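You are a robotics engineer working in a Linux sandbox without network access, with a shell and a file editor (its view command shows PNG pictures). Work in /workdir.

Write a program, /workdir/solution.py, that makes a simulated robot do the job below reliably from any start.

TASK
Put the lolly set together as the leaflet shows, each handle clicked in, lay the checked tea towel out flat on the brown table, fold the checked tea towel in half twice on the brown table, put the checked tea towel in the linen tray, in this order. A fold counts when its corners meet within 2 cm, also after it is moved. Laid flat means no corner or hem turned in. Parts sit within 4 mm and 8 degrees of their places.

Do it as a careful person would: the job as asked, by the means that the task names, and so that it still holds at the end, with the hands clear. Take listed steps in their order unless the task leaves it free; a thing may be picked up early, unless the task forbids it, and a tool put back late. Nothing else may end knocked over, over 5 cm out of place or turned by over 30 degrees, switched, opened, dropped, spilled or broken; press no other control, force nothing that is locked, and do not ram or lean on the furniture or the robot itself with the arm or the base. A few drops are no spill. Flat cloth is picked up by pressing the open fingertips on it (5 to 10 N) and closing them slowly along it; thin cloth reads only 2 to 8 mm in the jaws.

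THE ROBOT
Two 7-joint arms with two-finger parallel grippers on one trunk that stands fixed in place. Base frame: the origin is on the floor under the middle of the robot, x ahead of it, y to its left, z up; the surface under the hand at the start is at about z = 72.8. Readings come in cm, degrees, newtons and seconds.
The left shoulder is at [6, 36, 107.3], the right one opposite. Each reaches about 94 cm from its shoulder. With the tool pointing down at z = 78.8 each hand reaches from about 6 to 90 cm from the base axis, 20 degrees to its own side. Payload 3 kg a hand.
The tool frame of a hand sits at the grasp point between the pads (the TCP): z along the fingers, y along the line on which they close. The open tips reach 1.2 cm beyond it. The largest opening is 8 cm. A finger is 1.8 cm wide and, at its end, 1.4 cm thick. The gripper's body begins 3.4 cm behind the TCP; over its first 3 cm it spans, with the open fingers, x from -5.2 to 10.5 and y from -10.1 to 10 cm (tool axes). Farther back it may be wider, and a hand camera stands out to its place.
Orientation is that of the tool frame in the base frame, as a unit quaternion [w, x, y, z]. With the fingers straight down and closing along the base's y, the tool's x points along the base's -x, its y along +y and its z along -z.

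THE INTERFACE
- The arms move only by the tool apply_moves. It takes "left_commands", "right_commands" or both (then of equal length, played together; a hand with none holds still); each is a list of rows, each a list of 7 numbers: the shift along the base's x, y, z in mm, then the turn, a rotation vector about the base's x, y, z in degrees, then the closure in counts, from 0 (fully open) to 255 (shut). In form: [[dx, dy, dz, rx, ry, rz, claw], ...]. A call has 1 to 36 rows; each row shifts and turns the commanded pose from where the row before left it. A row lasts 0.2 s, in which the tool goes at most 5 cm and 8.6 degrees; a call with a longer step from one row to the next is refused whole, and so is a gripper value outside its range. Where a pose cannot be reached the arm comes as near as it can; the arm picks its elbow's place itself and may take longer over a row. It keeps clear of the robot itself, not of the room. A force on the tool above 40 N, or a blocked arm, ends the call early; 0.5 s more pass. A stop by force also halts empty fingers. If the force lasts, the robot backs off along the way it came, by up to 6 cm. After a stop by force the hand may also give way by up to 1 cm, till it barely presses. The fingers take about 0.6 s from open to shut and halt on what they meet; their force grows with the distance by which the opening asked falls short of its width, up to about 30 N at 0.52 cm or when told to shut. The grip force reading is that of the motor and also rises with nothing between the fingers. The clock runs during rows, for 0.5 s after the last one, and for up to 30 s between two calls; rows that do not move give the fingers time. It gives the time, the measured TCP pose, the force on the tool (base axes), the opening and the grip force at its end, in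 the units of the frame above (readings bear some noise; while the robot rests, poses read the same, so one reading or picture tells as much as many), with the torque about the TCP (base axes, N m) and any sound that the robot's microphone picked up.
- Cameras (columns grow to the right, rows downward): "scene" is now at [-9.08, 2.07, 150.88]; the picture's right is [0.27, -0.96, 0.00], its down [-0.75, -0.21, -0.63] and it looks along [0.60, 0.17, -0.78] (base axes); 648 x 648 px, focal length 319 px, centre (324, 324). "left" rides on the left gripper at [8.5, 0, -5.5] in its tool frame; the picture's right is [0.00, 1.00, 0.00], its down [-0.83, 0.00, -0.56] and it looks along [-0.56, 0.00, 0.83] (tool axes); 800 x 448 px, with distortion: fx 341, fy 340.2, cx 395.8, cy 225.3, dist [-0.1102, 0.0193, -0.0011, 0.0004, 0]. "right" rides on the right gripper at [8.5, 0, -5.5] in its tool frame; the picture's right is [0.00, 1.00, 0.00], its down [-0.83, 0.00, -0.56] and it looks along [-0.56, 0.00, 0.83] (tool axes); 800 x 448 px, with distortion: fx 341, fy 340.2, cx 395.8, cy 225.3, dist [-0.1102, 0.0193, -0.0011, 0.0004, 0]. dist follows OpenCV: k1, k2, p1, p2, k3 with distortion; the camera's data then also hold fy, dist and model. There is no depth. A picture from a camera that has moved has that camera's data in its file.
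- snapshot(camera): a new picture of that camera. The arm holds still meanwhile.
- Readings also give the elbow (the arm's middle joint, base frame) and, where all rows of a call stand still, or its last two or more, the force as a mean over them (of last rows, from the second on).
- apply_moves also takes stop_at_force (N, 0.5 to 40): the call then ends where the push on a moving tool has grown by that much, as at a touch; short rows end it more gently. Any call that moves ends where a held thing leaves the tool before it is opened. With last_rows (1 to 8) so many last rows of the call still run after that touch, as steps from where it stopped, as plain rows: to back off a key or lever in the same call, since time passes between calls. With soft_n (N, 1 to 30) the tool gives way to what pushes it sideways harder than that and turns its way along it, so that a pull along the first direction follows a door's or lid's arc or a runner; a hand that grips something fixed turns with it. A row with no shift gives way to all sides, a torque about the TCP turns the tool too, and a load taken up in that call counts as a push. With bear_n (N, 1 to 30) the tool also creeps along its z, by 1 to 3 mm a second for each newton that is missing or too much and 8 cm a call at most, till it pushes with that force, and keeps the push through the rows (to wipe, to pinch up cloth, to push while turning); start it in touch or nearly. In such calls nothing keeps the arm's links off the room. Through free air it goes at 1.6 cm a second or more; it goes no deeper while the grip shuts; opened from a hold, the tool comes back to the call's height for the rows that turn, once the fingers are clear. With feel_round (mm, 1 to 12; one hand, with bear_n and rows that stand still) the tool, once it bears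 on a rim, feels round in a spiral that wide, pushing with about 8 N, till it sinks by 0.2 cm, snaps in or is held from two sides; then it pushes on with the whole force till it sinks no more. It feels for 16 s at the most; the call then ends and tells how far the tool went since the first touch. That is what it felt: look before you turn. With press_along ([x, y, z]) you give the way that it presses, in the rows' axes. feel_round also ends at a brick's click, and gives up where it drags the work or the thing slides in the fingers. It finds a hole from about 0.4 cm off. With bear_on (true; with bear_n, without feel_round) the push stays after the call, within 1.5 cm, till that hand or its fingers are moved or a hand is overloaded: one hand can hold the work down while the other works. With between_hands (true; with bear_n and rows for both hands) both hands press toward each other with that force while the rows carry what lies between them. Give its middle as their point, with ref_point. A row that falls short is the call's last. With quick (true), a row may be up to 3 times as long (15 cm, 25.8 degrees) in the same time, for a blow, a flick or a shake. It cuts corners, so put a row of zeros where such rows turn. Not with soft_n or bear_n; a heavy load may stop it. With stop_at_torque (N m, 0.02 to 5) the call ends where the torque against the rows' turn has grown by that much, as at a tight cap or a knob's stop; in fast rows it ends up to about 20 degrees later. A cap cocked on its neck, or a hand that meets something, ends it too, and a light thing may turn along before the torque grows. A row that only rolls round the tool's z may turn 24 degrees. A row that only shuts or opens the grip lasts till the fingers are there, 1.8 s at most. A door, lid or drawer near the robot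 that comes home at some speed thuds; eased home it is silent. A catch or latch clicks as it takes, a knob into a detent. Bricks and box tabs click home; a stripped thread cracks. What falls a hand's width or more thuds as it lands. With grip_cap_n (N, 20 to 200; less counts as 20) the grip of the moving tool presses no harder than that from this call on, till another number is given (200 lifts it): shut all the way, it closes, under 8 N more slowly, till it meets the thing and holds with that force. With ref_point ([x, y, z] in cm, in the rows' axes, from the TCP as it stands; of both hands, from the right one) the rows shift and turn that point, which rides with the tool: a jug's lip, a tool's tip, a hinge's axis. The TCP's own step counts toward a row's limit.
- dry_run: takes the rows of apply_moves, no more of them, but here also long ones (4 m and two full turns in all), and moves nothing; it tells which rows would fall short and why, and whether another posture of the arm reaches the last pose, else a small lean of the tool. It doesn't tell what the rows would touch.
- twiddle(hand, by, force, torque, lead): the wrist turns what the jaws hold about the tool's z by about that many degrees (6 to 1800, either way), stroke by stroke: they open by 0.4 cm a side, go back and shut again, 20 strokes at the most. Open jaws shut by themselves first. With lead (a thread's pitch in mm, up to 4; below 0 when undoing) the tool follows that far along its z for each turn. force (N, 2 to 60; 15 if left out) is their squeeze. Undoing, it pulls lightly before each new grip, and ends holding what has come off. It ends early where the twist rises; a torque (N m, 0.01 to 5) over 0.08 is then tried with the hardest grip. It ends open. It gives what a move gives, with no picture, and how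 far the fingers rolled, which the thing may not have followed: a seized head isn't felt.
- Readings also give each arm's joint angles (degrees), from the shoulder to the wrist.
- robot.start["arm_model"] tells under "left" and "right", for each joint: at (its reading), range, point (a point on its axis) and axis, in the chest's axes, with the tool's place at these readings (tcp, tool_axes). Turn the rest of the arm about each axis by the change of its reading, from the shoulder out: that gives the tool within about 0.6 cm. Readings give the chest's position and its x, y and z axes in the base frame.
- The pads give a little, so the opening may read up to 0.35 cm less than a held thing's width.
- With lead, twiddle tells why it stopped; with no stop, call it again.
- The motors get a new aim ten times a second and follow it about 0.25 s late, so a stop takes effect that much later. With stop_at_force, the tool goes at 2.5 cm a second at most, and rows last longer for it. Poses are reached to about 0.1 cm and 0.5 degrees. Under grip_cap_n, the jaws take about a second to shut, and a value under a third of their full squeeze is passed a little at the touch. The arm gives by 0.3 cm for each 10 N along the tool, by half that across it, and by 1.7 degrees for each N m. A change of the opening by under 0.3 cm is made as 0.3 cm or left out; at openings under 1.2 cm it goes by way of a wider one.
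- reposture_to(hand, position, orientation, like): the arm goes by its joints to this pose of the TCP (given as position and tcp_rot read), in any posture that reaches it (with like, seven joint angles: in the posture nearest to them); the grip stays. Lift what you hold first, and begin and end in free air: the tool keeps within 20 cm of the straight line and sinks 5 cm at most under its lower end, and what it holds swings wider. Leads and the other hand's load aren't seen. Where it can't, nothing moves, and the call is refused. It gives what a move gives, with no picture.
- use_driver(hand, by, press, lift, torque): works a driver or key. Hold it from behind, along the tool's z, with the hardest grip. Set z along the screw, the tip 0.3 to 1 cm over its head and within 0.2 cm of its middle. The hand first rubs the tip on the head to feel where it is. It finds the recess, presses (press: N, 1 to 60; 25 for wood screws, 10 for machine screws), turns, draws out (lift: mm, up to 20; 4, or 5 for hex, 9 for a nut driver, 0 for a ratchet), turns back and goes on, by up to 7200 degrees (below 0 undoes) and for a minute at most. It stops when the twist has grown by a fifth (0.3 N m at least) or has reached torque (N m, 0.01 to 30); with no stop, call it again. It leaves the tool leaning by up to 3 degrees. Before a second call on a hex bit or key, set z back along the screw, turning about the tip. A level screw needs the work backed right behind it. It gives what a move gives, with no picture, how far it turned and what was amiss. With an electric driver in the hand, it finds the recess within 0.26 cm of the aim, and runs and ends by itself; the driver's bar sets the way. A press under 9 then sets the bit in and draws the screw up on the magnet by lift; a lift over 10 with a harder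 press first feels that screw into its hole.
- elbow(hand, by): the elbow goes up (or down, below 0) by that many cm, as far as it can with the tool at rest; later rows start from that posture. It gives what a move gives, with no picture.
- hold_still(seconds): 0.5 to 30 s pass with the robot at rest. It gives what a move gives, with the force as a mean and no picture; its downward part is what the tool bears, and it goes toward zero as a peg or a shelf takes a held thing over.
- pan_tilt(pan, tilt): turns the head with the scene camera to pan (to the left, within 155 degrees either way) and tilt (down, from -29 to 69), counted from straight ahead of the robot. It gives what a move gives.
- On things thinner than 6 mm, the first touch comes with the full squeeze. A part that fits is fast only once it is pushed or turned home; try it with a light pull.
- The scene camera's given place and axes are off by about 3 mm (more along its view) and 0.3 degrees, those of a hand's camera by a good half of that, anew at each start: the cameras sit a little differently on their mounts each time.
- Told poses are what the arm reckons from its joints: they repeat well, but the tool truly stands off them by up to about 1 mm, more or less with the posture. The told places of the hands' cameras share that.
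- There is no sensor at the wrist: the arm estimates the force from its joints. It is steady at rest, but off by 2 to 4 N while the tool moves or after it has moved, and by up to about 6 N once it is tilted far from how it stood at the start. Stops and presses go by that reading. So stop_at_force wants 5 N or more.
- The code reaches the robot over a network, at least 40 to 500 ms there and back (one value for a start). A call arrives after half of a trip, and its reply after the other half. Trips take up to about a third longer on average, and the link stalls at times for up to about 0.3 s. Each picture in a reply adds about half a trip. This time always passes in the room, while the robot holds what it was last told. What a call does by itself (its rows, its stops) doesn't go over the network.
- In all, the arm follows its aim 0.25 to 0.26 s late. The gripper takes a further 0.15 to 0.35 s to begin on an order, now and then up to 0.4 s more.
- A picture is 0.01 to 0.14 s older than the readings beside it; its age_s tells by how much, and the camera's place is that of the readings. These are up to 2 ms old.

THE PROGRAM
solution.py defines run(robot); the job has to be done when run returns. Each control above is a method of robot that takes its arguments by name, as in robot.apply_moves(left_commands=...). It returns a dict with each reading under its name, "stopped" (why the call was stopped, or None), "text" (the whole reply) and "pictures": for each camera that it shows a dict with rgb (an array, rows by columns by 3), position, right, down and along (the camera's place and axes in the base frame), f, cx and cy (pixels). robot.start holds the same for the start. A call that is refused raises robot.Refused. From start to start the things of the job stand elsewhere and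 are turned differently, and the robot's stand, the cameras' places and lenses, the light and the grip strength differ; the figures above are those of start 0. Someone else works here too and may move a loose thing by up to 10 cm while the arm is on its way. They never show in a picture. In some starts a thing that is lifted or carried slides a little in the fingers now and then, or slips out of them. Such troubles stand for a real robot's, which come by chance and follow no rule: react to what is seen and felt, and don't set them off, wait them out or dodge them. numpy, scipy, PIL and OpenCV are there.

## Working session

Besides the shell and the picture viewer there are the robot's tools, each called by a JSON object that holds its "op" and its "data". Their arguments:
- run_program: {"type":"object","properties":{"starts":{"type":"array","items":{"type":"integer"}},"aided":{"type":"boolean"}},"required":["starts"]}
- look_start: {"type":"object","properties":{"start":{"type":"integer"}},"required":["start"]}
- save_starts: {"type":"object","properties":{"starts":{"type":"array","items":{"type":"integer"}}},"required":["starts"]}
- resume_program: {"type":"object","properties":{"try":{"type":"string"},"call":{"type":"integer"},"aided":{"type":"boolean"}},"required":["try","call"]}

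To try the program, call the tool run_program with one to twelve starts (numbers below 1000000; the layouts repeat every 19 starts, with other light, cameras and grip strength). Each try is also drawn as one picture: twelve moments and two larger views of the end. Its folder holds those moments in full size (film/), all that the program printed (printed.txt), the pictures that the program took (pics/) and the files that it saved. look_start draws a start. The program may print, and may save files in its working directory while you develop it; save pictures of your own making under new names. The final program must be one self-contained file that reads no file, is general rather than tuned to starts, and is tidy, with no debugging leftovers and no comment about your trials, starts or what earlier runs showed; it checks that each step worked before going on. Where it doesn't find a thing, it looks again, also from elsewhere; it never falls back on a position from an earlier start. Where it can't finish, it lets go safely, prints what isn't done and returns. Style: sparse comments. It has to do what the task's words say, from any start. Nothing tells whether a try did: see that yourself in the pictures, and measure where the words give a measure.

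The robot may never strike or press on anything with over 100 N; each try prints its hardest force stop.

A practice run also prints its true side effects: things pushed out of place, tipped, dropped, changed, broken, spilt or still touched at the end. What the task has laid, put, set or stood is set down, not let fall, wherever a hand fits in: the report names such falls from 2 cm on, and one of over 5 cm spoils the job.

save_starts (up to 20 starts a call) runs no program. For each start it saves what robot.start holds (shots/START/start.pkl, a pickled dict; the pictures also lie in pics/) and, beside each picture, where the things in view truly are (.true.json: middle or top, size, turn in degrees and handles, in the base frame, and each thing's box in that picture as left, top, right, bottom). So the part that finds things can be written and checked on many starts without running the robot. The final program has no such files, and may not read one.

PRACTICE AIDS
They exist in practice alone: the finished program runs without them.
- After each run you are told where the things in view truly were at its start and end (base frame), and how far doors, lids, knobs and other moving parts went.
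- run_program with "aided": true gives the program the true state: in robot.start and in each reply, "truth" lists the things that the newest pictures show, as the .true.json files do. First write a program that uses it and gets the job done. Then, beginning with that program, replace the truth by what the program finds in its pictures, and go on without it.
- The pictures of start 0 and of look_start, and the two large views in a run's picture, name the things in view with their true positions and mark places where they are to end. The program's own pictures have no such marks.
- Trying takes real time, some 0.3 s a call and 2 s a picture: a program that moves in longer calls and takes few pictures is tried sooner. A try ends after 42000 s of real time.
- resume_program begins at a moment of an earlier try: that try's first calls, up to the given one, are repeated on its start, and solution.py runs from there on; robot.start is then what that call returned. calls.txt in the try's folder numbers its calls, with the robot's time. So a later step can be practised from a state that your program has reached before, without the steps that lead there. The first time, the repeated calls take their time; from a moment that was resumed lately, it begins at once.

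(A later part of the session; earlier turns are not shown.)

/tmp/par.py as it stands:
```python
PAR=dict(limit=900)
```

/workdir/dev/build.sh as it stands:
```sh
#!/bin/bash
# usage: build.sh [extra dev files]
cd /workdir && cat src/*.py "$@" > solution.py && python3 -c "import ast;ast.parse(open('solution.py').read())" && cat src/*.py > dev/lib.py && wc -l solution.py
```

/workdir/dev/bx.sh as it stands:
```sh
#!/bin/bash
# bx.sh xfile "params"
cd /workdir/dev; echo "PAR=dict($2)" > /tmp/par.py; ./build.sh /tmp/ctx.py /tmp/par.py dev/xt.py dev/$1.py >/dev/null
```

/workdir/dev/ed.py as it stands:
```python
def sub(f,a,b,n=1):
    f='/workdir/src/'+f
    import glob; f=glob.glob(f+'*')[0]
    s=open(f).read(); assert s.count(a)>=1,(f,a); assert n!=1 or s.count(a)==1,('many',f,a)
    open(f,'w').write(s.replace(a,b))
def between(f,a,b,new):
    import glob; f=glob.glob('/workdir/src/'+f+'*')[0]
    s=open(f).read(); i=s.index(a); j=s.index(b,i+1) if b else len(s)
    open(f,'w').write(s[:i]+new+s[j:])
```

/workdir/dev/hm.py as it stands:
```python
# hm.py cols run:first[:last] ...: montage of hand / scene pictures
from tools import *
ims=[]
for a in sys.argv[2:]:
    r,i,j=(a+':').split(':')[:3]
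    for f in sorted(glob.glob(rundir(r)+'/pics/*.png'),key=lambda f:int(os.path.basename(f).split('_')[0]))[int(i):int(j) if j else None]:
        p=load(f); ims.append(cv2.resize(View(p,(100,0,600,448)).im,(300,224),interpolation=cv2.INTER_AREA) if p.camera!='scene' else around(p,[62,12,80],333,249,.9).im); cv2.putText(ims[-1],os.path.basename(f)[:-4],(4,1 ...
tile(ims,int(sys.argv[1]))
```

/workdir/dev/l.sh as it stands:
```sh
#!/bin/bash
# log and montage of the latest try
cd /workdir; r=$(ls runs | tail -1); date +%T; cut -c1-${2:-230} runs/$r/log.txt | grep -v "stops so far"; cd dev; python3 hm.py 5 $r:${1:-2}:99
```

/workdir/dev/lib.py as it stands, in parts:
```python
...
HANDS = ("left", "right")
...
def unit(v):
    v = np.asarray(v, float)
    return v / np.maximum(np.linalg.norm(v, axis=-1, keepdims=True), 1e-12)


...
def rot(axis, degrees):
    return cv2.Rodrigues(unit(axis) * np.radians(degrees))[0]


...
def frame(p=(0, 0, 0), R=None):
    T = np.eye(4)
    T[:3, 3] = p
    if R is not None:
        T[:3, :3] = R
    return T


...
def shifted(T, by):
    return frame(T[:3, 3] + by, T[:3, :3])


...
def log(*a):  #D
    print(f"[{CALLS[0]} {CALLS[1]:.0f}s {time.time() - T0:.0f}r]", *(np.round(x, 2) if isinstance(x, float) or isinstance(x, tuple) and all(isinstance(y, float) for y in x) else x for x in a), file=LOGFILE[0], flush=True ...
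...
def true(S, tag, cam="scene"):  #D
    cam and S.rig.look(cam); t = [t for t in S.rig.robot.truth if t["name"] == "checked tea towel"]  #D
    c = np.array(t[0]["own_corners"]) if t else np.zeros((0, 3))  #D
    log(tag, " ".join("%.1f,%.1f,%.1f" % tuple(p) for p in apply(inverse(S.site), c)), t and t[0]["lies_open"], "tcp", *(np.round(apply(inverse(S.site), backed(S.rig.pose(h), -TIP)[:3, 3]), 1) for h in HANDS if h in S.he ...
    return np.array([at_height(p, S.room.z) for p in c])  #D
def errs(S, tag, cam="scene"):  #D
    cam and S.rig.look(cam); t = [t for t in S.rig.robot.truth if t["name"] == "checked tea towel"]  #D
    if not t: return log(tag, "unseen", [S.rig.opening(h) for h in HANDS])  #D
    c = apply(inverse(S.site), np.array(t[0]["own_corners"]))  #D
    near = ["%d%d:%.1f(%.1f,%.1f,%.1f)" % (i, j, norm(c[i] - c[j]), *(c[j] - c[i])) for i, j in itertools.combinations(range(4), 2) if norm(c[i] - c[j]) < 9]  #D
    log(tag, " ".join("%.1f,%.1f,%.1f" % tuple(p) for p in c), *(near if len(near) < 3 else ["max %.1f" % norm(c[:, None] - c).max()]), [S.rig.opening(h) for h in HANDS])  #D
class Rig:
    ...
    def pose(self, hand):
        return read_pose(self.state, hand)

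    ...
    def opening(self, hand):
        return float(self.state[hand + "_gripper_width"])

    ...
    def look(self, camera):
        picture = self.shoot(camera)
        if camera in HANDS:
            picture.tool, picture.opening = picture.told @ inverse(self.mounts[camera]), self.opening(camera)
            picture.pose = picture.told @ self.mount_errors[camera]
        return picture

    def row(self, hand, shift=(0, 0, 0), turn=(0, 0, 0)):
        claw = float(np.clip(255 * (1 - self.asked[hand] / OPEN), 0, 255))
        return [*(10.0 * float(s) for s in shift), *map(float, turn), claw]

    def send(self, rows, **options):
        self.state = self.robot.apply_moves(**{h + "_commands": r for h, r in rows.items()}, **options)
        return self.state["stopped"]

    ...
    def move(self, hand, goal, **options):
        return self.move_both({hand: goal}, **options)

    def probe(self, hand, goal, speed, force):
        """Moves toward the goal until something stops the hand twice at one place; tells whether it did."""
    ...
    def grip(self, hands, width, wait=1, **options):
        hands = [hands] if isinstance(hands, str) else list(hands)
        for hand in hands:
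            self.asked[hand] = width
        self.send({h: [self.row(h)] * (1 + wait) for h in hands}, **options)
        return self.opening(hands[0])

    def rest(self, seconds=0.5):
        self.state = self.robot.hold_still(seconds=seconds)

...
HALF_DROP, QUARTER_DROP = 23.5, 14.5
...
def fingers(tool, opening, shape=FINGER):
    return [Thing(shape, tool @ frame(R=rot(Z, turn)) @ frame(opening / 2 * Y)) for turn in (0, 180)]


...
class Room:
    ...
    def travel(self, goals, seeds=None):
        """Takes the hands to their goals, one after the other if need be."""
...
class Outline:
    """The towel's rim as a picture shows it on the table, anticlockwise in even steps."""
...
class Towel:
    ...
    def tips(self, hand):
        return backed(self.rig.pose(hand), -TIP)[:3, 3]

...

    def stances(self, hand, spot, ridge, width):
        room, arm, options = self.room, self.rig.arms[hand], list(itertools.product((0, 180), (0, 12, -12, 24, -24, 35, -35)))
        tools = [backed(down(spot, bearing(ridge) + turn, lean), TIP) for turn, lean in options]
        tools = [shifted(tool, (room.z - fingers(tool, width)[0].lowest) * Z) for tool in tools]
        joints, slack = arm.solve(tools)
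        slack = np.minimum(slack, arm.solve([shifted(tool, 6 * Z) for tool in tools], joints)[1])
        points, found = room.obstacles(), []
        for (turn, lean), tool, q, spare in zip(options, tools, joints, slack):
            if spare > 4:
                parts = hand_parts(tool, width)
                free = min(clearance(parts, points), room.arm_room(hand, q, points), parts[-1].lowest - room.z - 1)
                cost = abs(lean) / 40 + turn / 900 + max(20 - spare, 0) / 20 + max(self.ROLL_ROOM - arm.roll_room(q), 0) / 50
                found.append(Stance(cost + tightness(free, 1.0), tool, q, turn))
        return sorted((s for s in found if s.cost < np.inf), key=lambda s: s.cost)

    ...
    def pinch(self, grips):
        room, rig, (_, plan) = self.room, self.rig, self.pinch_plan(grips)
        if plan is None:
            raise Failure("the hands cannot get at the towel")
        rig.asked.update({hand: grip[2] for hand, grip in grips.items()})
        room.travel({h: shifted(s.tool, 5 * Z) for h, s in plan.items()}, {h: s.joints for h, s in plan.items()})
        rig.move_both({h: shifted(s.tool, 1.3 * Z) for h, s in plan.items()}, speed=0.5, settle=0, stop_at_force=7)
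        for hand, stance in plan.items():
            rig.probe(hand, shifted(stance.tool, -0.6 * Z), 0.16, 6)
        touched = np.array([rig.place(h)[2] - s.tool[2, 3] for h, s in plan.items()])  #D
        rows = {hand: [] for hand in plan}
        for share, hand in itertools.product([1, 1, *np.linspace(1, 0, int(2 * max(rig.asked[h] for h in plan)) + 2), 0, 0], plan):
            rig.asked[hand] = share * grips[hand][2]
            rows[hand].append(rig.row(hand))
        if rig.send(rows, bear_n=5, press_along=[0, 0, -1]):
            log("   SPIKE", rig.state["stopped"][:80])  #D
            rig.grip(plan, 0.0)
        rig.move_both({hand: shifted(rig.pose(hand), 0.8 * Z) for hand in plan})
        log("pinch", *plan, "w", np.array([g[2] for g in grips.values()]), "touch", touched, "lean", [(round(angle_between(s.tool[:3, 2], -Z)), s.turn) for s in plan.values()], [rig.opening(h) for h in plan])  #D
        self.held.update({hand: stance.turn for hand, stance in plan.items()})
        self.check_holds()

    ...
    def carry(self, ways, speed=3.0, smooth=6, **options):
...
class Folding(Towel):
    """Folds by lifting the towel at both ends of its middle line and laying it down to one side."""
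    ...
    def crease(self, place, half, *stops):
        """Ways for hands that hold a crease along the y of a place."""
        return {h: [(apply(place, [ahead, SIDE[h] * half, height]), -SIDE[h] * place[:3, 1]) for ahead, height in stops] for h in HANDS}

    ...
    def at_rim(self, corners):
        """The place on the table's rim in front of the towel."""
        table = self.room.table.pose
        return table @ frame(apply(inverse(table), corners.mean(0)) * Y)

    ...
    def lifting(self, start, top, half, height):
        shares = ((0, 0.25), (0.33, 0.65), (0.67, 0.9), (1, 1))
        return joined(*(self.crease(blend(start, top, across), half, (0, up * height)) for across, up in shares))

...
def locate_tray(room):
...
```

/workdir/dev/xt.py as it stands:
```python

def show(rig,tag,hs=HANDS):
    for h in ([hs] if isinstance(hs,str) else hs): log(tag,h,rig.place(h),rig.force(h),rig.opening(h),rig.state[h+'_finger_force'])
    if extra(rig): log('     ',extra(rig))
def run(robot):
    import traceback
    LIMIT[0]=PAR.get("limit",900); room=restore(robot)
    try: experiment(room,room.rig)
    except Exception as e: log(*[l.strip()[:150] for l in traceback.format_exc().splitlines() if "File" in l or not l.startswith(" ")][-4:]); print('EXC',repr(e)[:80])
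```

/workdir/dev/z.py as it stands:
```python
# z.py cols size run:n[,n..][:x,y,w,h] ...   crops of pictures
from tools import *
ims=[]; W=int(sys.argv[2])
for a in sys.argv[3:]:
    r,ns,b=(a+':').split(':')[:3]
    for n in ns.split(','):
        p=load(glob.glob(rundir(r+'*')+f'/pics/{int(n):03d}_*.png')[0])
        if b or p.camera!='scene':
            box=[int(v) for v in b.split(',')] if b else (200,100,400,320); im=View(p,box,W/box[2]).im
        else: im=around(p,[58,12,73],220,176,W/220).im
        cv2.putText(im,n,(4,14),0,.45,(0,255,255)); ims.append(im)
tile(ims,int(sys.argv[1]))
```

```bash
cd /workdir/dev; for f in x9 x10 x11 x12 x13 x14; do echo "=== $f"; cut -c1-200 $f.py | head -48; done; ls ../old
```

```text
=== x9
def experiment(room,rig):
    S=Stowing(room); o=S.overview(); true(S,'start',None)
    m,turn,l,w=rectangle(o.points); log(m,turn,l,w)
    S.stow(frame(at_height(m,room.z),rot(Z,wrap(turn-90,180))))
=== x10
def experiment(room,rig):
    S=Folding(room); c=true(S,'flat'); f=S.way(1,0); w=6.5
    ends={'left':(c[0]+c[1])/2,'right':(c[2]+c[3])/2}; l=unit(ends['left']-ends['right'])
    for h in HANDS:
        S.pinch(h,ends[h]-1.3*SIDE[h]*l,-SIDE[h]*l,w); c=true(S,'pinched',h)
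        ends={'left':(c[0]+c[1])/2,'right':(c[2]+c[3])/2}
    rig.look('scene')
    half=LONG/2-1.3-.1
    def ab(*stops): return {h:[(S.at(a,1+SIDE[h]*half,z),S.way(0,-SIDE[h])) for a,z in stops] for h in HANDS}
    S.carry(ab((0,5),(0,20)),speed=1.5,smooth=2); rig.rest(1); true(S,'up')
    S.carry(ab((S.edge-6,20)),speed=2); rig.rest(2); S.carry(ab((S.edge-6,9)),speed=1.5,smooth=2); true(S,'rim')
    S.carry(ab((S.edge+12,6),(S.edge+19,1.0)),speed=1.6,smooth=3); true(S,'down'); rig.look('left')
    S.release(HANDS,6); true(S,'released','left'); rig.look('right'); S.overview()
=== x11
def experiment(room,rig):
    S=Folding(room); c=errs(S,'flat'); m=c.mean(0); P=dict(width=6.5,depth=(1.6,1.6)); P.update(PAR); log(P)
    c=midfold(S,[m,m+25.6*S.way(0,1)],S.way(1,0),S.at(4,1),17.5,**P)
=== x12
def experiment(room,rig):
    S=Folding(room); c=errs(S,'start'); f=S.way(1,0)
    for a,w in PAR['tries']:
        e=crease_ends(S,f); log('a',a,w)
        c=midfold(S,[e[h]+(w/2-a)*f for h in HANDS],f,S.at(4,1),17.5,width=w,depth=(1.6,1.6),rim=True)
        if norm(c[:,None]-c).max()>3.5: break
=== x13
def experiment(room,rig):
    S=Folding(room); f=S.way(1,0); rig.asked.update(left=0.,right=0.); base={h:rig.pose(h) for h in HANDS}
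    p0=apply(inverse(S.site),S.tips('right')); log(p0); L=14.0
    def mv(*stops,**k): rig.move_both({h:[shifted(base[h],(a-p0[0])*f+(z-p0[2])*Z) for a,z in stops] for h in HANDS},**k)
    for name,start,stops,k,loose in PAR['tests']:
        mv(start,speed=2.0,smooth=2); rig.rest(1.5); errs(S,'up')
        mv(*stops,**k); errs(S,name)
        if loose:
            rig.grip(HANDS,loose,wait=2); rig.rest(1.5); errs(S,f' loose {loose}','right'); rig.look('left'); rig.grip(HANDS,0.0,wait=3); log('  regrip',[rig.opening(h) for h in HANDS]); rig.look('rig
    mv((-12,19),speed=2.0); rig.rest(1.5); errs(S,'up')
=== x14
def experiment(room,rig):
    S=Folding(room); c=errs(S,'flat'); m=c.mean(0); l=S.way(0,1); f=S.way(1,0); width=8.0
    def lens(tag):
        rig.look('right'); t=[t for t in rig.robot.truth if t["name"]=="checked tea towel"]
        if not t: rig.look('scene'); t=[t for t in rig.robot.truth if t["name"]=="checked tea towel"]
        w=apply(inverse(S.site),t[0]['own_corners'])
        log(tag,'inner %.2f outer %.2f | far %.2f near %.2f | lat %.2f %.2f'%(w[0,0]-w[1,0],w[3,0]-w[2,0],w[0,0]-w[3,0],w[2,0]-w[1,0],w[3,1]-w[0,1],w[2,1]-w[1,1]),[rig.opening(h) for h in HANDS],round
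    spots={'right':m+PAR['depth']*l,'left':m+24*l}
    cost,tools,joints=plan_two(S,spots,width); rig.asked.update(left=width,right=width)
    room.travel({h:shifted(tools[h],5*Z) for h in HANDS},joints); lens('hover')
    def press():
        rig.move_both({h:shifted(tools[h],1.3*Z) for h in HANDS},speed=0.6,settle=0)
        for h in HANDS: rig.probe(h,shifted(tools[h],-0.6*Z),0.16,6)
        lens('pressed')
    press()
    for goal in PAR['stops']:
        if goal=='again':
            rig.move_both({h:shifted(tools[h],1.6*Z) for h in HANDS}); rig.grip(HANDS,8.0,wait=2); lens('opened'); press(); continue
        rows={h:[] for h in HANDS}; w0=rig.asked['left']
        for w in [w0]+list(np.linspace(w0,goal,int(abs(w0-goal)/0.5)+1)[1:])+[goal]*2:
            for h in HANDS: rig.asked[h]=w; rows[h].append(rig.row(h))
        st=rig.send(rows,bear_n=5,press_along=[0,0,-1]); lens(f'to {goal} {(st or "")[:50]}')
    for h in HANDS: S.held[h]=0.0
    midfold(S,None,f,S.at(4,1),17.5,PAR.get('w',8.0),None,pinch=False,rim=True,release=False)
30_cloth.py
32_towel.py
34_fold.py
36_stow.py
```

```bash
cd /workdir/dev; for f in x5 x6 x7 x8; do echo "=== $f"; cut -c1-170 $f.py | head -14; done; grep -n "def \|\"\"\"" ../old/34_fold.py ../old/36_stow.py | cut -c1-190; grep -n "def restore" -A22 /tmp/ctx.py | cut -c1-200; sed -n 505,516p ../runs/074_start13/calls.txt
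```

```text
=== x5
def run(robot):
    import traceback
    robot = Spy(robot)
    room = Room(Rig(robot)); rig=room.rig
    try:
        room.go({h: shifted(room.rig.pose(h), [-4, 0, 10]) for h in HANDS})
        room.park()
        room.calibrate_cameras()
        room.find_furniture()
        Assembly(room).survey()
        S=Spreading(room); log('site',S.site[:3,3],room.towel_site()[1])
        S.unfold(S.overview())
        o=S.overview(); tell(rig,f'laid {o.area/1750:.2f} {rectangle(o.points)[2:]}')
    except Exception: log(traceback.format_exc()); print('EXC')
=== x6
def run(robot):
    import traceback
    robot = Spy(robot)
    room = Room(Rig(robot)); rig=room.rig; rng=np.random.default_rng(int(robot.start['left_position'][0]*100))
    room.go({h: shifted(room.rig.pose(h), [-4, 0, 10]) for h in HANDS})
    room.park(); room.calibrate_cameras(); room.find_furniture()
    A=Assembly(room); A.survey()
    for k in range(27):
        try:
            shape=[MOULD,HANDLE,FUNNEL][k%3]; h=[6,9,13][k//9]
            plans=[p for part in room.loose if part.shape is shape for hand in HANDS for p in A.pick_plans(hand,part,SHIFTS[shape])]
            if not plans: log('NOPLAN',shape.name); continue
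            plan=min(plans,key=lambda p:p[0]+(p[1]=='left')-2*hasattr(p[2],'dropped')); hand=plan[1]
            A.pick(*plan[1:])
=== x7
def experiment(room,rig):
    S=Spreading(room); log('site',S.site[:3,3],room.towel_site()[1])
    S.spread()
=== x8
def experiment(room,rig):
    S=Spreading(room); h='left'; inward=S.way(0,-1); S.held[h]=180.0*(rig.pose(h)[:3,0]@inward>0)
    foot=S.at(-3,-12)
    S.carry({h:[(at_height(rig.place(h),room.z+36),inward),(foot+64*Z,inward)]}); log(rig.pose(h)[:3])
    for k in range(16):
        tell(rig,f'{CALLS[1]}','scene'); k>9 and rig.rest(0.5)
../old/34_fold.py:4:    """Folds by hanging the towel from one side, drawing its lower half onto the table and laying the upper half back over it."""
../old/34_fold.py:8:    def fold(self, sheet, width, drop):
../old/34_fold.py:13:        def abreast(*stops):
../old/34_fold.py:57:    def take_side(self, sheet, width, drop):
../old/34_fold.py:58:        """Takes both corners of the left or the right side; the hand of that side takes the far one."""
../old/34_fold.py:69:    def lift_round(self, top):
../old/34_fold.py:70:        """Lifts the held side, turning it until it faces the robot."""
../old/36_stow.py:4:    """Draws the tray to where both hands reach it, lays the folded towel in and slides the tray back."""
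../old/36_stow.py:8:    def stow(self, packet):
../old/36_stow.py:14:    def locate_tray(self):
../old/36_stow.py:27:    def berth(self, packet):
../old/36_stow.py:28:        """The tray's pose beside the towel in which both hands reach into it best."""
../old/36_stow.py:43:    def slide_tray(self, goal):
../old/36_stow.py:71:    def lay_in(self, packet):
../old/36_stow.py:79:        def abreast(*stops):
3:def restore(robot):
4-    def un(x):
5-        if isinstance(x,tuple) and len(x)==3 and x[0]=='nd': return np.array(x[2]).reshape(x[1])
6-        if isinstance(x,dict): return {k:un(v) for k,v in x.items()}
7-        if isinstance(x,(list,tuple)): return type(x)(un(v) for v in x)
8-        return x
9-    robot=Spy(robot); a,b=(robot.snapshot(camera=c)["pictures"][c] for c in ("scene","left"))
10-    d=un(CTX[min(CTX,key=lambda k:norm(np.subtract(k,(a['f'],b['f'],b['cx']))))])
11-    rig=Rig.__new__(Rig); rig.robot=robot; rig.arms={h:Arm(d['start'],h) for h in HANDS}
12-    rig.mounts,rig.mount_errors=d['mounts'],d['errors']; rig.rest()
13-    rig.asked={h:0.0 if rig.state[h+'_finger_force']>10 else rig.opening(h) for h in HANDS}
14-    SH={s.name:s for s in (MOULD,HANDLE,FUNNEL,STAND,BLOCK,TRAY,LEAFLET,TABLE)}
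15-    room=Room(rig); t=lambda x:None if x is None else Thing(SH[x[0]],x[1])
16-    for k in ("table","tray","leaflet","stand","block"): setattr(room,k,t(d[k]))
17-    room.loose=[t(x) for x in d['loose']]; room.seated={k:t(x) for k,x in d['seated'].items()}; room.heap=d['heap']; room.felt=True
18-    robot.start=d['start']; dump(room,'room0.pkl')
19-    return room
505 1113.8 s pan_tilt
506 1113.9 s snapshot
507 1118.3 s apply_moves
508 1118.4 s snapshot
509 1122.2 s apply_moves
510 1127.4 s apply_moves
511 1127.5 s snapshot
512 1127.8 s snapshot
513 1132.6 s apply_moves
514 1134.9 s apply_moves
515 1137.5 s apply_moves
516 1138.9 s apply_moves
```

```bash
cd /workdir; cut -c1-200 old/34_fold.py; for r in $(ls runs | sed -n '/^04[0-9]/p;/^05[0-9]/p'); do n=$(grep -c -i -E "fold|aim" runs/$r/log.txt 2>/dev/null); [ "$n" != "0" ] && echo "$r $n"; done
```

```text
class Folding(Towel):
    """Folds by hanging the towel from one side, drawing its lower half onto the table and laying the upper half back over it."""

    TURNS, ROLL_ROOM = (0,), 20

    def fold(self, sheet, width, drop):
        side = self.take_side(sheet, width, drop)
        middle = float(np.clip(-SIDE[side] * 8 - self.at(self.edge, 0)[1], (width - LONG) / 2 + 3, (LONG - width) / 2 - 3))
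        hem, half, inward = self.edge + 6, width / 2 - 2.2, {h: self.way(1, -SIDE[h]) for h in HANDS}

        def abreast(*stops):
            return {h: [(self.at(ahead[h] if isinstance(ahead, dict) else ahead, middle + SIDE[h] * half, height), inward[h]) for ahead, height in stops] for h in HANDS}

        self.lift_round(self.at(self.edge + 15, middle, drop + 1))
        self.carry(abreast((self.edge - 5, drop + 1), (self.edge - 5, drop - 6)), speed=1.5)
        f0 = None
        for _ in range(14):
            half += 0.15
            self.carry(abreast((self.edge - 5, drop - 6)), smooth=1); self.rig.rest(0.5)
            f = np.array([self.rig.force(h) @ self.way(0, -SIDE[h]) for h in HANDS]); f0 = f if f0 is None else f0
            log("  taut", round(norm(self.tips("left") - self.tips("right")), 2), f - f0, [self.rig.opening(h) for h in HANDS])
            if (f - f0).mean() > 3:
                break
        half -= 0.3
        true(self, "rim")  #D
        self.carry(abreast((self.edge - 5, drop - 6), (hem + 0.67 * drop, 0.43 * drop)), speed=2.0, smooth=4)
        true(self, "far")  #D
        self.carry(abreast((hem + 0.5 * drop - 1, 0.5 * drop - 2.5), (hem + 7.3, 6.3)), speed=1.6, smooth=4)
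        below, reaches, goals = {}, {}, {}
        for hand in HANDS:
            outline = Outline(self.room, self.rig.look(hand))
            below[hand] = outline.square(outline.corner_like(self.at(hem, middle + SIDE[hand] * width / 2), inward[hand], 6).tip, inward[hand])
            reaches[hand] = outline.reach(below[hand], inward[hand])
        aside = apply(inverse(self.site), (below["left"] + below["right"]) / 2)[1] - middle
        for hand in HANDS:
            goals[hand] = apply(inverse(self.site), below[hand])[0] + np.interp(width / 2 - half + SIDE[hand] * aside, (0, 1.2, 2.2), (1.9, 1.4, 0.2))
        true(self, f"below {[apply(inverse(self.site), below[h])[:2] for h in HANDS]} {np.array([*reaches.values(), width / 2 - half, aside])}".replace("array", ""), None)  #D
        self.carry(abreast(({h: goals[h] + 2 for h in HANDS}, 3.0), (goals, 0.9)), speed=0.8, smooth=2)
        for _ in range(2):
            slid = {h: np.clip(1.4 * (Outline(self.room, self.rig.look(h)).reach(below[h], inward[h]) - reaches[h]), 0, 2) for h in HANDS}
            true(self, f"down {np.array(list(slid.values()))}", None)  #D
            if max(slid.values()) < 0.35:
                break
            for hand in HANDS:
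                below[hand], goals[hand] = below[hand] + 1.2 * slid[hand] * self.way(-1, 0), goals[hand] - 1.2 * slid[hand]
            self.carry(abreast((goals, 0.9)), speed=0.8, smooth=1)
        self.rig.look("scene")  #D
        self.release(HANDS, 5.0)
        true(self, "released", "left"); self.rig.look("right")  #D
        for hand in HANDS:
            self.pat(hand, below[hand] + 2 * inward[hand])
            true(self, "patted", hand)  #D
        return frame((below["left"] + below["right"]) / 2 + drop / 4 * self.way(1, 0), self.site[:3, :3])

    def take_side(self, sheet, width, drop):
        """Takes both corners of the left or the right side; the hand of that side takes the far one."""
        side = min(HANDS, key=lambda s: abs(apply(sheet, [-width / 2, SIDE[s] * drop / 2, 0])[1]))
        hand, ahead, across = OTHER[side], sheet[:3, 0], -SIDE[side] * sheet[:3, 1]
        near, far = (sheet[:3, 3] - drop / 2 * across + end * width / 2 * ahead for end in (-1, 1))
        self.take_corner(hand, near, unit(across + ahead))
        far = far - np.clip(self.rig.arms[side].span(far) - 64, 0, 12) * unit(ahead - 0.25 * across)
        turn = rot(Z, 22 * SIDE[side])
        self.carry({hand: [(far - (width - 2) * turn @ ahead + 5 * Z, turn @ (across + ahead), 40)]}, speed=1.5)
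        self.take_corner(side, far, unit(across - ahead), 7.0)
        return side

    def lift_round(self, top):
        """Lifts the held side, turning it until it faces the robot."""
        across, middle = (self.tips("left") - self.tips("right")) / 2, (self.tips("left") + self.tips("right")) / 2
        turn = wrap(bearing(self.way(0, 1)) - bearing(across))
        self.carry({h: [(middle + share * (top - middle) + SIDE[h] * rot(Z, turn * share) @ at_height(across, 0),
                         rot(Z, turn * (share - 1)) @ self.way(1, -SIDE[h]), 50 * (1 - share) * (SIDE[h] * turn < 0))
                        for share in (0.3, 0.65, 1.0)]
                    for h in HANDS}, speed=2.0, turn=5.0)
040_start13 2
041_start13 2
042_start13 1
045_start13 2
046_start13 1
047_start13 1
048_start13 1
```

```bash
cd /workdir; for r in 045 046 047 048 049 050; do echo == $r; grep -E "released|patted|pinch|TRAY|tray|fold" runs/${r}_start*/log.txt | cut -c1-170 | tail -9; done
```

```text
== 045
[7 1005s 80r] fold 1 -13.6,-17.3,0.1 -11.1,17.9,0.8 -9.5,18.0,0.7 -13.5,-15.8,0.3 0.51 tcp
[15 1028s 118r] pinch left [49.26 -5.59 73.14] 6.8 touch -0.15 lean 0 0.29 9.6
[25 1054s 190r] pinch right [59.06 -3.22 73.14] 6.8 touch -0.03 lean 12 0.26 25.9
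[41 1089s 311r] released -13.4,7.9,1.5 -14.2,9.3,-0.0 -12.6,8.3,-0.0 -12.0,7.9,1.2 0.27 tcp
[47 1098s 326r] patted -13.8,7.6,0.8 -14.3,9.4,-0.0 -12.6,8.4,-0.0 -12.0,7.8,1.0 0.27 tcp
[52 1107s 342r] patted -13.9,7.7,0.7 -14.4,9.3,-0.0 -12.6,8.4,-0.0 -12.1,7.8,0.7 0.27 tcp
[56 1113s 346r] fold 2 -13.9,7.7,0.7 -14.4,9.3,-0.0 -12.6,8.4,-0.0 -12.1,7.8,0.7 0.27 tcp
== 046
[4 999s 4r] fold 1 -13.6,-17.3,0.1 -11.1,17.9,0.8 -9.5,18.0,0.7 -13.5,-15.8,0.3 0.51 tcp
== 047
[4 1118s 246r] fold 2 -13.9,7.7,0.7 -14.4,9.3,-0.0 -12.6,8.4,-0.0 -12.1,7.8,0.7 0.27 tcp
[10 1138s 286r] pinch left [52.71 17.68 75.  ] [ 4.  -0.8  4.9] 0.31 25.8
[11 1138s 286r] pinched -13.1,7.6,2.7 -14.2,9.2,-0.0 -12.4,8.4,-0.0 -11.3,7.5,4.1 0.26 tcp [-6.5  6.5  0.7]
== 048
[4 1118s 4r] fold 2 -13.9,7.7,0.7 -14.4,9.3,-0.0 -12.6,8.4,-0.0 -12.1,7.8,0.7 0.27 tcp
[10 1137s 46r] pinch left [47.06 17.52 73.14] 8.0 touch 0.06 lean 0 0.44 25.6
[11 1137s 47r] pinched -14.0,6.9,3.4 -14.2,8.1,2.1 -12.6,7.5,1.8 -12.5,7.3,4.2 0.23 tcp [-12.1   7.    0.8]
[28 1173s 213r] released -4.9,43.0,9.7 -5.3,41.4,0.6 -5.1,42.8,0.6 -4.7,44.2,8.1 0.19 tcp
== 049
[17 1178s 217r] released 17.4,56.9,2.0 18.8,56.7,1.5 17.2,54.1,2.0 1.5,53.6,5.1 0.23 tcp
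[22 1186s 236r] patted 17.4,57.5,1.6 17.4,57.2,0.6 17.6,54.0,0.8 1.4,53.6,5.1 0.23 tcp
== 050
```

```bash
cd /workdir; for r in 058 059 060 061 062 063 064 065 066 067; do echo == $r; grep -E "max|width|pinch" runs/${r}_start*/log.txt | sed 's/^\[[^]]*\] //' | cut -c1-130 | tail -8; done
```

```text
== 058
pinch left [57.92 36.91 73.14] 6.5 touch 0.08 lean 0 0.29 8.5
pinched 14.4,28.0,-0.0 -14.5,27.1,-0.0 -17.5,-24.5,-0.0 18.4,-23.7,0.2 0.94 tcp [ 0.7 25.2  0.8]
pinch right [ 62.68 -10.81  73.14] 6.5 touch 0.19 lean 0 0.26 26.0
pinched 14.6,27.5,-0.0 -15.0,25.5,-0.0 -13.2,-26.1,-0.0 16.4,-24.3,0.2 0.87 tcp [ 0.7 25.2  0.8] [  0.5 -22.8   0.8]
== 059
pinch2 0.3 touch [0.09 0.14] lean [0, 12] [0.29, 0.29]
pinched 18.8,24.1,-0.0 -16.6,24.3,-0.0 -17.8,-22.4,-0.0 18.0,-22.8,0.2
== 060
down -11.5,-11.7,-0.0 -11.9,-11.5,-0.0 -12.0,-12.3,-0.0 -8.7,-12.9,-0.0 max 3.4
released -11.6,-11.7,-0.0 -11.9,-11.5,-0.0 -12.0,-12.3,-0.0 -8.7,-12.9,-0.0 max 3.4
pinch2 0.0 touch [0.28 0.51] lean [0, 0] [0.65, 1.38]
pinched -10.5,-11.6,-0.0 -10.4,-11.6,0.1 -10.2,-12.0,0.3 -8.2,-12.7,-0.0 max 2.6
up -15.1,-11.8,2.7 -16.2,-11.5,3.2 -16.4,-12.0,3.3 -9.6,-8.6,-0.0 max 8.3
down -10.7,-11.6,1.0 -10.7,-11.3,1.5 -10.9,-11.7,1.7 -9.3,-8.6,-0.0 max 3.9
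released -10.8,-11.6,0.9 -10.9,-11.2,1.4 -11.1,-11.6,1.6 -9.3,-8.6,-0.0 max 3.9
parked -10.8,-11.6,0.9 -10.9,-11.2,1.4 -11.1,-11.6,1.6 -9.3,-8.6,-0.0 max 3.9
== 061
{'width': 6.5, 'depth': (1.6, 1.6), 'last': 0.8}
pinch2 0.0 touch [0.12 0.31] lean [0, 0] [0.42, 0.47]
pinched 15.4,-11.1,0.1 -15.5,-10.6,-0.0 -16.1,-11.0,-0.0 14.1,-12.0,0.2 03:1.6(-1.3,-0.9,0.1) 12:0.7(-0.5,-0.4,0.0)
up -15.7,-11.5,2.9 -17.9,-11.2,3.0 -18.0,-11.9,3.2 -16.1,-12.9,4.9 max 3.1
down -11.8,-11.5,-0.0 -12.1,-11.3,-0.0 -12.2,-12.2,0.1 -9.2,-12.6,-0.0 max 3.2
released -11.8,-11.5,-0.0 -12.1,-11.3,-0.0 -12.2,-12.1,0.1 -9.2,-12.6,-0.0 max 3.2
== 062
{'width': 8.0, 'depth': (3.0, 3.0), 'force': 9}
pinch2 0.0 touch [0.11 0.28] lean [0, 0] [0.47, 0.39]
pinched 13.0,-11.6,0.2 -13.8,-10.4,-0.0 -14.5,-11.0,-0.0 12.1,-11.8,0.4 03:1.0(-0.9,-0.2,0.2) 12:0.8(-0.7,-0.5,0.0)
up -14.7,-11.3,4.7 -17.2,-10.8,4.3 -17.3,-11.9,4.4 -14.6,-11.1,4.6 max 2.8
down -7.5,-10.8,-0.0 -9.0,-11.0,1.3 -10.2,-11.9,1.1 -6.7,-10.9,-0.0 max 3.8
released -7.7,-10.6,-0.0 -10.1,-11.0,-0.0 -10.5,-11.7,-0.0 -6.8,-10.7,-0.0 max 3.9
== 063
{'width': 6.5, 'depth': (1.6, 1.6), 'force': 11}
pinch2 0.0 touch [0.11 0.32] lean [0, 0] [0.42, 0.57]
pinched 15.6,-11.0,0.1 -15.4,-10.7,-0.0 -15.8,-11.2,0.1 14.4,-11.8,0.2 03:1.4(-1.2,-0.8,0.1) 12:0.7(-0.4,-0.6,0.1)
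up -15.7,-11.6,3.0 -17.6,-11.2,3.0 -17.7,-11.8,3.2 -16.0,-12.9,4.9 max 3.0
down -11.9,-11.5,-0.0 -12.2,-11.3,-0.0 -12.3,-12.0,0.1 -9.2,-12.6,-0.0 max 3.3
released -11.9,-11.5,-0.0 -12.2,-11.3,-0.0 -12.3,-11.9,0.1 -9.2,-12.6,-0.0 max 3.3
== 064
{'width': 5.2, 'depth': (3.0, 3.0), 'force': 7}
pinch2 0.0 touch [0.14 0.31] lean [0, 0] [0.36, 0.26]
pinched 17.0,-10.7,0.1 -16.4,-10.5,-0.0 -16.0,-11.0,0.2 15.7,-11.2,0.4 03:1.5(-1.4,-0.6,0.3) 12:0.7(0.4,-0.5,0.2)
== 065
{'width': 8.0, 'depth': (1.6, 1.6), 'rim': True}
pinch2 0.0 touch [0.13 0.32] lean [0, 0] [0.44, 1.4]
pinched 15.2,-10.3,0.1 -14.3,-10.4,-0.0 -14.8,-10.8,0.1 14.6,-10.7,0.2 03:0.7(-0.5,-0.4,0.1) 12:0.6(-0.5,-0.5,0.1)
up -24.7,-10.3,1.6 -27.6,-10.9,3.1 -27.8,-11.6,3.1 -24.6,-11.3,3.0 max 3.7
down -11.3,-10.9,-0.0 -10.7,-11.2,0.2 -10.8,-11.7,0.3 -9.6,-12.0,-0.0 max 2.0
released -11.3,-10.6,-0.0 -10.5,-10.9,0.2 -10.7,-11.3,0.3 -9.6,-11.7,-0.0 max 2.0
== 066
start -11.3,-10.6,-0.0 -10.5,-10.9,0.2 -10.7,-11.3,0.3 -9.6,-11.7,-0.0 max 2.0
pinch2 0.0 touch [0.28 0.55] lean [0, 0] [0.36, 0.29]
pinched -10.1,-10.1,-0.0 -9.4,-10.5,0.1 -9.0,-11.1,0.4 -8.4,-11.3,-0.0 max 2.1
== 067
start -11.3,-10.6,-0.0 -10.5,-10.9,0.2 -10.7,-11.3,0.3 -9.6,-11.7,-0.0 max 2.0
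pinch2 0.0 touch [0.26 0.51] lean [0, 0] [0.42, 0.34]
pinched -10.2,-10.0,-0.0 -9.6,-10.3,0.3 -8.4,-10.9,0.7 -8.6,-11.2,-0.0 max 2.1
```

```bash
cd /workdir/dev; cat > e.py <<'E'
from ed import *
sub('32','''    def stances(self, hand, spot, ridge, width):
        room, arm, options = self.room, self.rig.arms[hand], list(itertools.product((0, 180), (0, 12, -12, 24, -24, 35, -35)))''',
'''    def stances(self, hand, spot, ridge, width, slant=0, drift=0 * Z):
        room, arm = self.room, self.rig.arms[hand]
        options = list(itertools.product((slant, slant + 180), (0, 12, -12, 24, -24, 35, -35)))''')
sub('32','''        for share, hand in itertools.product([1, 1, *np.linspace(1, 0, int(2 * max(rig.asked[h] for h in plan)) + 2), 0, 0], plan):
            rig.asked[hand] = share * grips[hand][2]
            rows[hand].append(rig.row(hand))''','''        shares = np.array([1, 1, *np.linspace(1, 0, int(2 * max(rig.asked[h] for h in plan)) + 2), 0, 0])
        for (k, share), hand in itertools.product(enumerate(shares), plan):
            rig.asked[hand] = share * grips[hand][2]
            drift = grips[hand][4] if len(grips[hand]) > 4 else 0 * Z
            rows[hand].append(rig.row(hand, drift * (shares[max(k - 2, 0)] - shares[max(k - 1, 0)])))''')
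E
python3 e.py; cat > x23.py <<'E'
def half_corners(S):
    c=true(S,'start'); a,b=(c[0]+c[3])/2,(c[1]+c[2])/2; n=np.cross(Z,unit(b-a)); o=Outline(S.room,S.rig.look('scene'))
    n*=np.sign((o.points.mean(0)-a)@n); return a,b,n
def experiment(room,rig):
    locate_tray(room); S=Folding(room); a,b,n=half_corners(S); P=dict(d=2.6,e=1.0,off=0.,w=8.,lay='plain',drift=1.,tray=False); P.update(PAR); log(P)
    t=unit(a-b); m=(a+b)/2+P['off']*t; w=P['d']+P['e']
    grips={'left':(m+(P['d']-P['e'])/2*n,n,w,90,P['drift']*w/2*n),'right':(m+24.2*n,-n,P['w'])}
    if P['w']<0: grips['right']=(m+(25.8-(P['d']-P['e'])/2)*n,-n,w,90,-P['drift']*w/2*n)
    S.pinch(grips); errs(S,'pinched','left')
    place,half=S.between({h:S.tips(h) for h in HANDS}); rim=S.at_rim(np.array([m+12.8*n]))
    S.carry(S.crease(place,half,(0,6)),speed=1.5,smooth=2); errs(S,'raised','left')
    S.carry(S.lifting(place,rim@frame(2*X),half,QUARTER_DROP+6),speed=2.0,smooth=3); rig.rest(2); errs(S,'up','right'); rig.look('left'); rig.look('scene')
    S.carry(S.crease(rim,half,(21,3),(26,1)),speed=3.0,smooth=2); errs(S,'plain','left')
    S.carry(S.crease(rim,half,(20,10),(8,21),(-6,21)),speed=2.0,smooth=3); rig.rest(2); errs(S,'up')
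    S.carry(S.crease(rim,half,(-6,9),(12,6),(22,1)),speed=1.6,smooth=2); errs(S,'rim')
    rig.grip(HANDS,2.8,wait=2); rig.rest(2); errs(S,'loose','left'); rig.look('right')
E
./bx.sh x23 "limit=4000"
```

```text
(no output)
```

{"op": "resume_program", "data": {"try": "074_start13", "call": 512, "aided": true}}

```text
start 13: the program ran to its end; ended at 1200 s after 35 calls; force stops 0; side effects: du towel is still touched; picture: runs/075_start13/film.png
truly, at the start (base frame, cm): lolly stand middle [63.2, -24.7, 75.1], turned -84.0 degrees; filling funnel middle [46.2, -9.8, 75.7], turned -95.0 degrees; lolly mould middle [55.9, -9.8, 76.6], turned -90.0 degrees; lolly mould middle [51.9, -18.6, 76.6], turned -96.0 degrees; lolly mould middle [50.9, -37.4, 76.6], turned -78.0 degrees; lolly handle middle [54.1, 0.1, 74.6], turned 65.0 degrees; lolly handle middle [62.6, -42.0, 74.6], turned 114.0 degrees; lolly handle middle [68.7, -7.9, 74.6], turned 146.0 degrees; checked tea towel middle [65.1, 17.1, 75.1], its own corners [[56.9, 12.7, 73.1], [64.3, 4.2, 74.3], [75.3, 28.1, 73.1], [60.7, 28.8, 73.2]], 25% lying open; brown table top [74.2, 15.3, 73.0], turned -84.0 degrees; tray top [60.6, 60.0, 73.6], turned -95.0 degrees; drying block middle [75.0, -23.3, 74.5], turned -84.0 degrees; lolly set leaflet middle [95.6, -16.6, 86.2], turned -72.0 degrees
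truly, at the end (base frame, cm): lolly stand middle [62.9, -34.7, 75.1], turned -84.0 degrees; checked tea towel middle [53.8, 5.9, 74.2], its own corners [[44.2, 17.6, 73.1], [44.7, 18.6, 73.1], [38.2, 2.2, 72.9], [40.5, 1.6, 73.4]], 28% lying open; brown table top [74.2, 15.3, 73.0], turned -84.0 degrees; tray top [49.1, 41.6, 73.6], turned -174.0 degrees; linen tray middle [49.1, 41.6, 74.7], turned -174.0 degrees; drying block middle [74.9, -23.9, 74.5], turned -84.0 degrees; lolly set leaflet middle [95.5, -18.3, 86.2], turned -71.0 degrees
```

```bash
cd /workdir/dev; ./l.sh 513 170
```

```text
09:54:01
[6 1135s 175r] tray shares [0.   0.93]
[6 1135s 175r] tray [48.92 42.17 73.14] -83.87 [(None, -174.0)]
[7 1135s 176r] start 13.4,22.5,0.2 -19.2,8.5,0.1 -19.6,7.7,0.2 13.3,21.9,-0.0 0.52 tcp
[8 1135s 177r] {'d': 2.6, 'e': 1.0, 'off': 0.0, 'w': 8.0, 'lay': 'plain', 'drift': 1.0, 'tray': False, 'limit': 4000}
[16 1160s 221r] pinch left right w [3.6 8. ] touch [0.17 0.26] lean [(0, 90), (0, 0)] [0.16, 0.42]
[17 1160s 222r] pinched 13.1,19.7,0.2 -17.8,6.6,0.1 -18.5,5.6,0.3 13.4,19.4,-0.0 03:0.4(0.3,-0.2,-0.2) 12:1.2(-0.7,-1.0,0.2) [0.16, 0.42]
[19 1162s 231r] raised 12.9,18.4,0.3 -16.0,6.8,-0.0 -17.0,5.2,0.3 13.3,18.2,-0.0 03:0.5(0.4,-0.2,-0.3) 12:1.9(-1.1,-1.6,0.3) [0.13, 0.42]
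[22 1170s 261r] up -15.4,13.9,3.7 -24.5,15.5,6.1 -20.6,3.2,-0.0 -16.9,8.2,-0.0 03:6.9(-1.5,-5.6,-3.7) 23:6.2(3.7,5.0,0.0) [0.13, 0.42]
[26 1174s 279r] plain -9.3,13.3,-0.0 -15.3,13.5,-0.0 -17.4,1.5,-0.0 -15.2,7.2,-0.0 max 14.3 [0.13, 0.42]
[29 1183s 311r] up -27.6,14.7,3.6 -30.8,16.0,8.1 -29.4,-0.5,-3.7 -30.6,1.3,-2.8 01:5.7(-3.2,1.3,4.5) 23:2.4(-1.2,1.8,0.9) [0.13, 0.42]
[31 1190s 338r] rim -19.8,13.4,-0.0 -19.1,14.3,-0.0 -28.1,-0.8,-0.2 -25.9,-1.8,0.3 01:1.1(0.7,0.9,0.0) 23:2.4(2.2,-1.0,0.5) [0.13, 0.42]
[34 1199s 361r] loose -19.8,13.4,-0.0 -19.1,14.3,-0.0 -28.1,-0.8,-0.2 -25.9,-1.8,0.3 01:1.1(0.7,0.9,0.0) 23:2.4(2.2,-1.0,0.5) [2.83, 2.81]Traceback (most recent call last):
  File "/workdir/dev/hm.py", line 8, in <module>
    tile(ims,int(sys.argv[1]))
    ~~~~^^^^^^^^^^^^^^^^^^^^^^
  File "/workdir/dev/tools.py", line 31, in tile
    h=max(i.shape[0] for i in ims); w=max(i.shape[1] for i in ims)
ValueError: max() iterable argument is empty
```

```bash
cd /workdir/dev; ls ../runs/075_start13/pics | grep png | tr '\n' ' '; cat hm.py
```

```text
573_scene.png 574_scene.png 575_left.png 579_scene.png 580_scene.png 581_scene.png 590_left.png 592_left.png 595_right.png 596_left.png 597_scene.png 599_left.png 602_scene.png 604_scene.png 607_left.png 608_right.png # hm.py cols run:first[:last] ...: montage of hand / scene pictures
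from tools import *
ims=[]
for a in sys.argv[2:]:
    r,i,j=(a+':').split(':')[:3]
    for f in sorted(glob.glob(rundir(r)+'/pics/*.png'),key=lambda f:int(os.path.basename(f).split('_')[0]))[int(i):int(j) if j else None]:
        p=load(f); ims.append(cv2.resize(View(p,(100,0,600,448)).im,(300,224),interpolation=cv2.INTER_AREA) if p.camera!='scene' else around(p,[62,12,80],333,249,.9).im); cv2.putText(ims[-1],os.path.basename(f)[:-4],(4,14),0,.45,(0,255,255))
tile(ims,int(sys.argv[1]))
```

```bash
cd /workdir/dev; python3 z.py 3 400 075:590,592,595,596,599,607:150,60,500,388
```

```text
(no output)
```

View /workdir/dev/a.png

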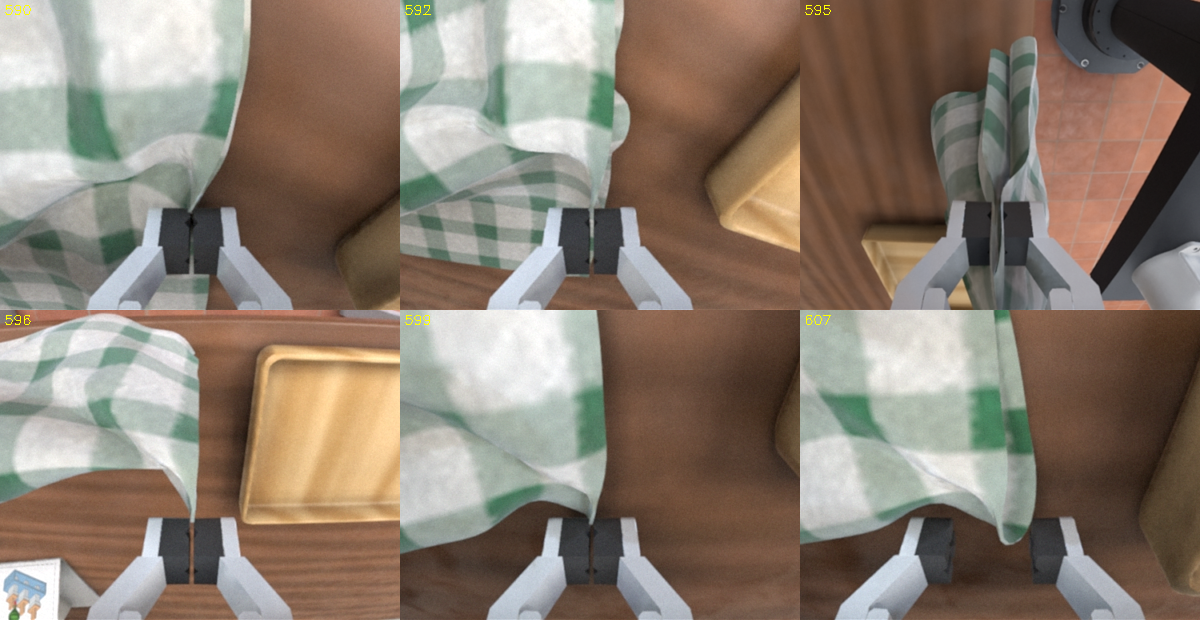

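```bash
cd /workdir/dev; cat > x24.py <<'E'
def experiment(room,rig):
    locate_tray(room); S=Folding(room); h='left'
    for s,d,e,tilt,force,drift in PAR['tests']:
        c=true(S,'start'); a,b=(c[0]+c[3])/2,(c[1]+c[2])/2; n=np.cross(Z,unit(b-a)); n*=np.sign(n@-Y); t=unit(a-b)
        m=(a+b)/2+s*t; w=d+e; st=S.stances(h,m+(d-e)/2*n,n,w,90)[0]
        tool=frame(st.tool[:3,3],rot(np.cross(n,Z),tilt)@st.tool[:3,:3]); tool=shifted(tool,(room.z-min(f.lowest for f in fingers(tool,w)))*Z)
        rig.asked[h]=w; room.travel({h:shifted(tool,5*Z)},{h:st.joints}); rig.move(h,shifted(tool,1.3*Z),speed=.5,settle=0); rig.probe(h,shifted(tool,-.6*Z),.16,6)
        z0=rig.place(h)[2]-tool[2,3]; sh=np.array([1,1,1,1,*np.linspace(1,0,int(2*w)+2),0,0]); rows=[]
        for k,x in enumerate(sh): rig.asked[h]=x*w; rows.append(rig.row(h,drift*w/2*n*(sh[max(k-2,0)]-sh[max(k-1,0)])))
        stop=rig.send({h:rows},bear_n=force,press_along=[0,0,-1]); z1=rig.place(h)[2]-tool[2,3]; o1=rig.opening(h)
        p=rig.pose(h); rig.move(h,shifted(p,3*Z),speed=1); rig.look(h); log((s,d,e,tilt,force,drift),'z %.2f %.2f'%(z0,z1),'tipdir %.2f'%(tool[:3,2]@n),o1,rig.opening(h),(stop or '')[:40])
        rig.move(h,shifted(p,0.6*Z-(drift*w/2+(d-e)/2+.3)*n),speed=.7); rig.grip(h,3.0,wait=2); rig.move(h,shifted(rig.pose(h),8*Z),speed=2)
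E
./bx.sh x24 "tests=[(-9,2.6,1.,3,5,1),(9,2.6,1.,0,15,1),(0,3.2,1.8,5,8,1),(-5,3.6,1.0,2,10,0)]"
```

```text
(no output)
```

{"op": "resume_program", "data": {"try": "074_start13", "call": 512, "aided": true}}

```text
start 13: the program ran to its end; ended at 1226 s after 51 calls; force stops 0; side effects: none; picture: runs/076_start13/film.png
truly, at the start (base frame, cm): lolly stand middle [63.2, -24.7, 75.1], turned -84.0 degrees; filling funnel middle [46.2, -9.8, 75.7], turned -95.0 degrees; lolly mould middle [55.9, -9.8, 76.6], turned -90.0 degrees; lolly mould middle [51.9, -18.6, 76.6], turned -96.0 degrees; lolly mould middle [50.9, -37.4, 76.6], turned -78.0 degrees; lolly handle middle [54.1, 0.1, 74.6], turned 65.0 degrees; lolly handle middle [62.6, -42.0, 74.6], turned 114.0 degrees; lolly handle middle [68.7, -7.9, 74.6], turned 146.0 degrees; checked tea towel middle [65.1, 17.1, 75.1], its own corners [[56.9, 12.7, 73.1], [64.3, 4.2, 74.3], [75.3, 28.1, 73.1], [60.7, 28.8, 73.2]], 25% lying open; brown table top [74.2, 15.3, 73.0], turned -84.0 degrees; tray top [60.6, 60.0, 73.6], turned -95.0 degrees; drying block middle [75.0, -23.3, 74.5], turned -84.0 degrees; lolly set leaflet middle [95.6, -16.6, 86.2], turned -72.0 degrees
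truly, at the end (base frame, cm): lolly stand middle [62.9, -34.7, 75.1], turned -84.0 degrees; filling funnel middle [66.6, -34.2, 77.3], turned -95.0 degrees; lolly mould middle [62.0, -40.4, 77.4], turned -84.0 degrees; lolly mould middle [60.6, -29.2, 77.4], turned -84.0 degrees; lolly mould middle [61.3, -34.8, 77.4], turned -84.0 degrees; lolly handle middle [60.6, -29.2, 80.3], turned 96.0 degrees; lolly handle middle [62.0, -40.4, 80.3], turned 96.0 degrees; lolly handle middle [61.3, -34.8, 80.3], turned 96.0 degrees; checked tea towel middle [64.1, 14.7, 73.3], its own corners [[71.3, 34.8, 73.1], [44.9, 22.5, 73.1], [44.1, 16.4, 73.4], [76.1, 31.0, 73.1]], 50% lying open; brown table top [74.2, 15.3, 73.0], turned -84.0 degrees; tray top [49.1, 42.0, 73.6], turned -174.0 degrees; linen tray middle [49.1, 42.0, 74.7], turned -174.0 degrees
```

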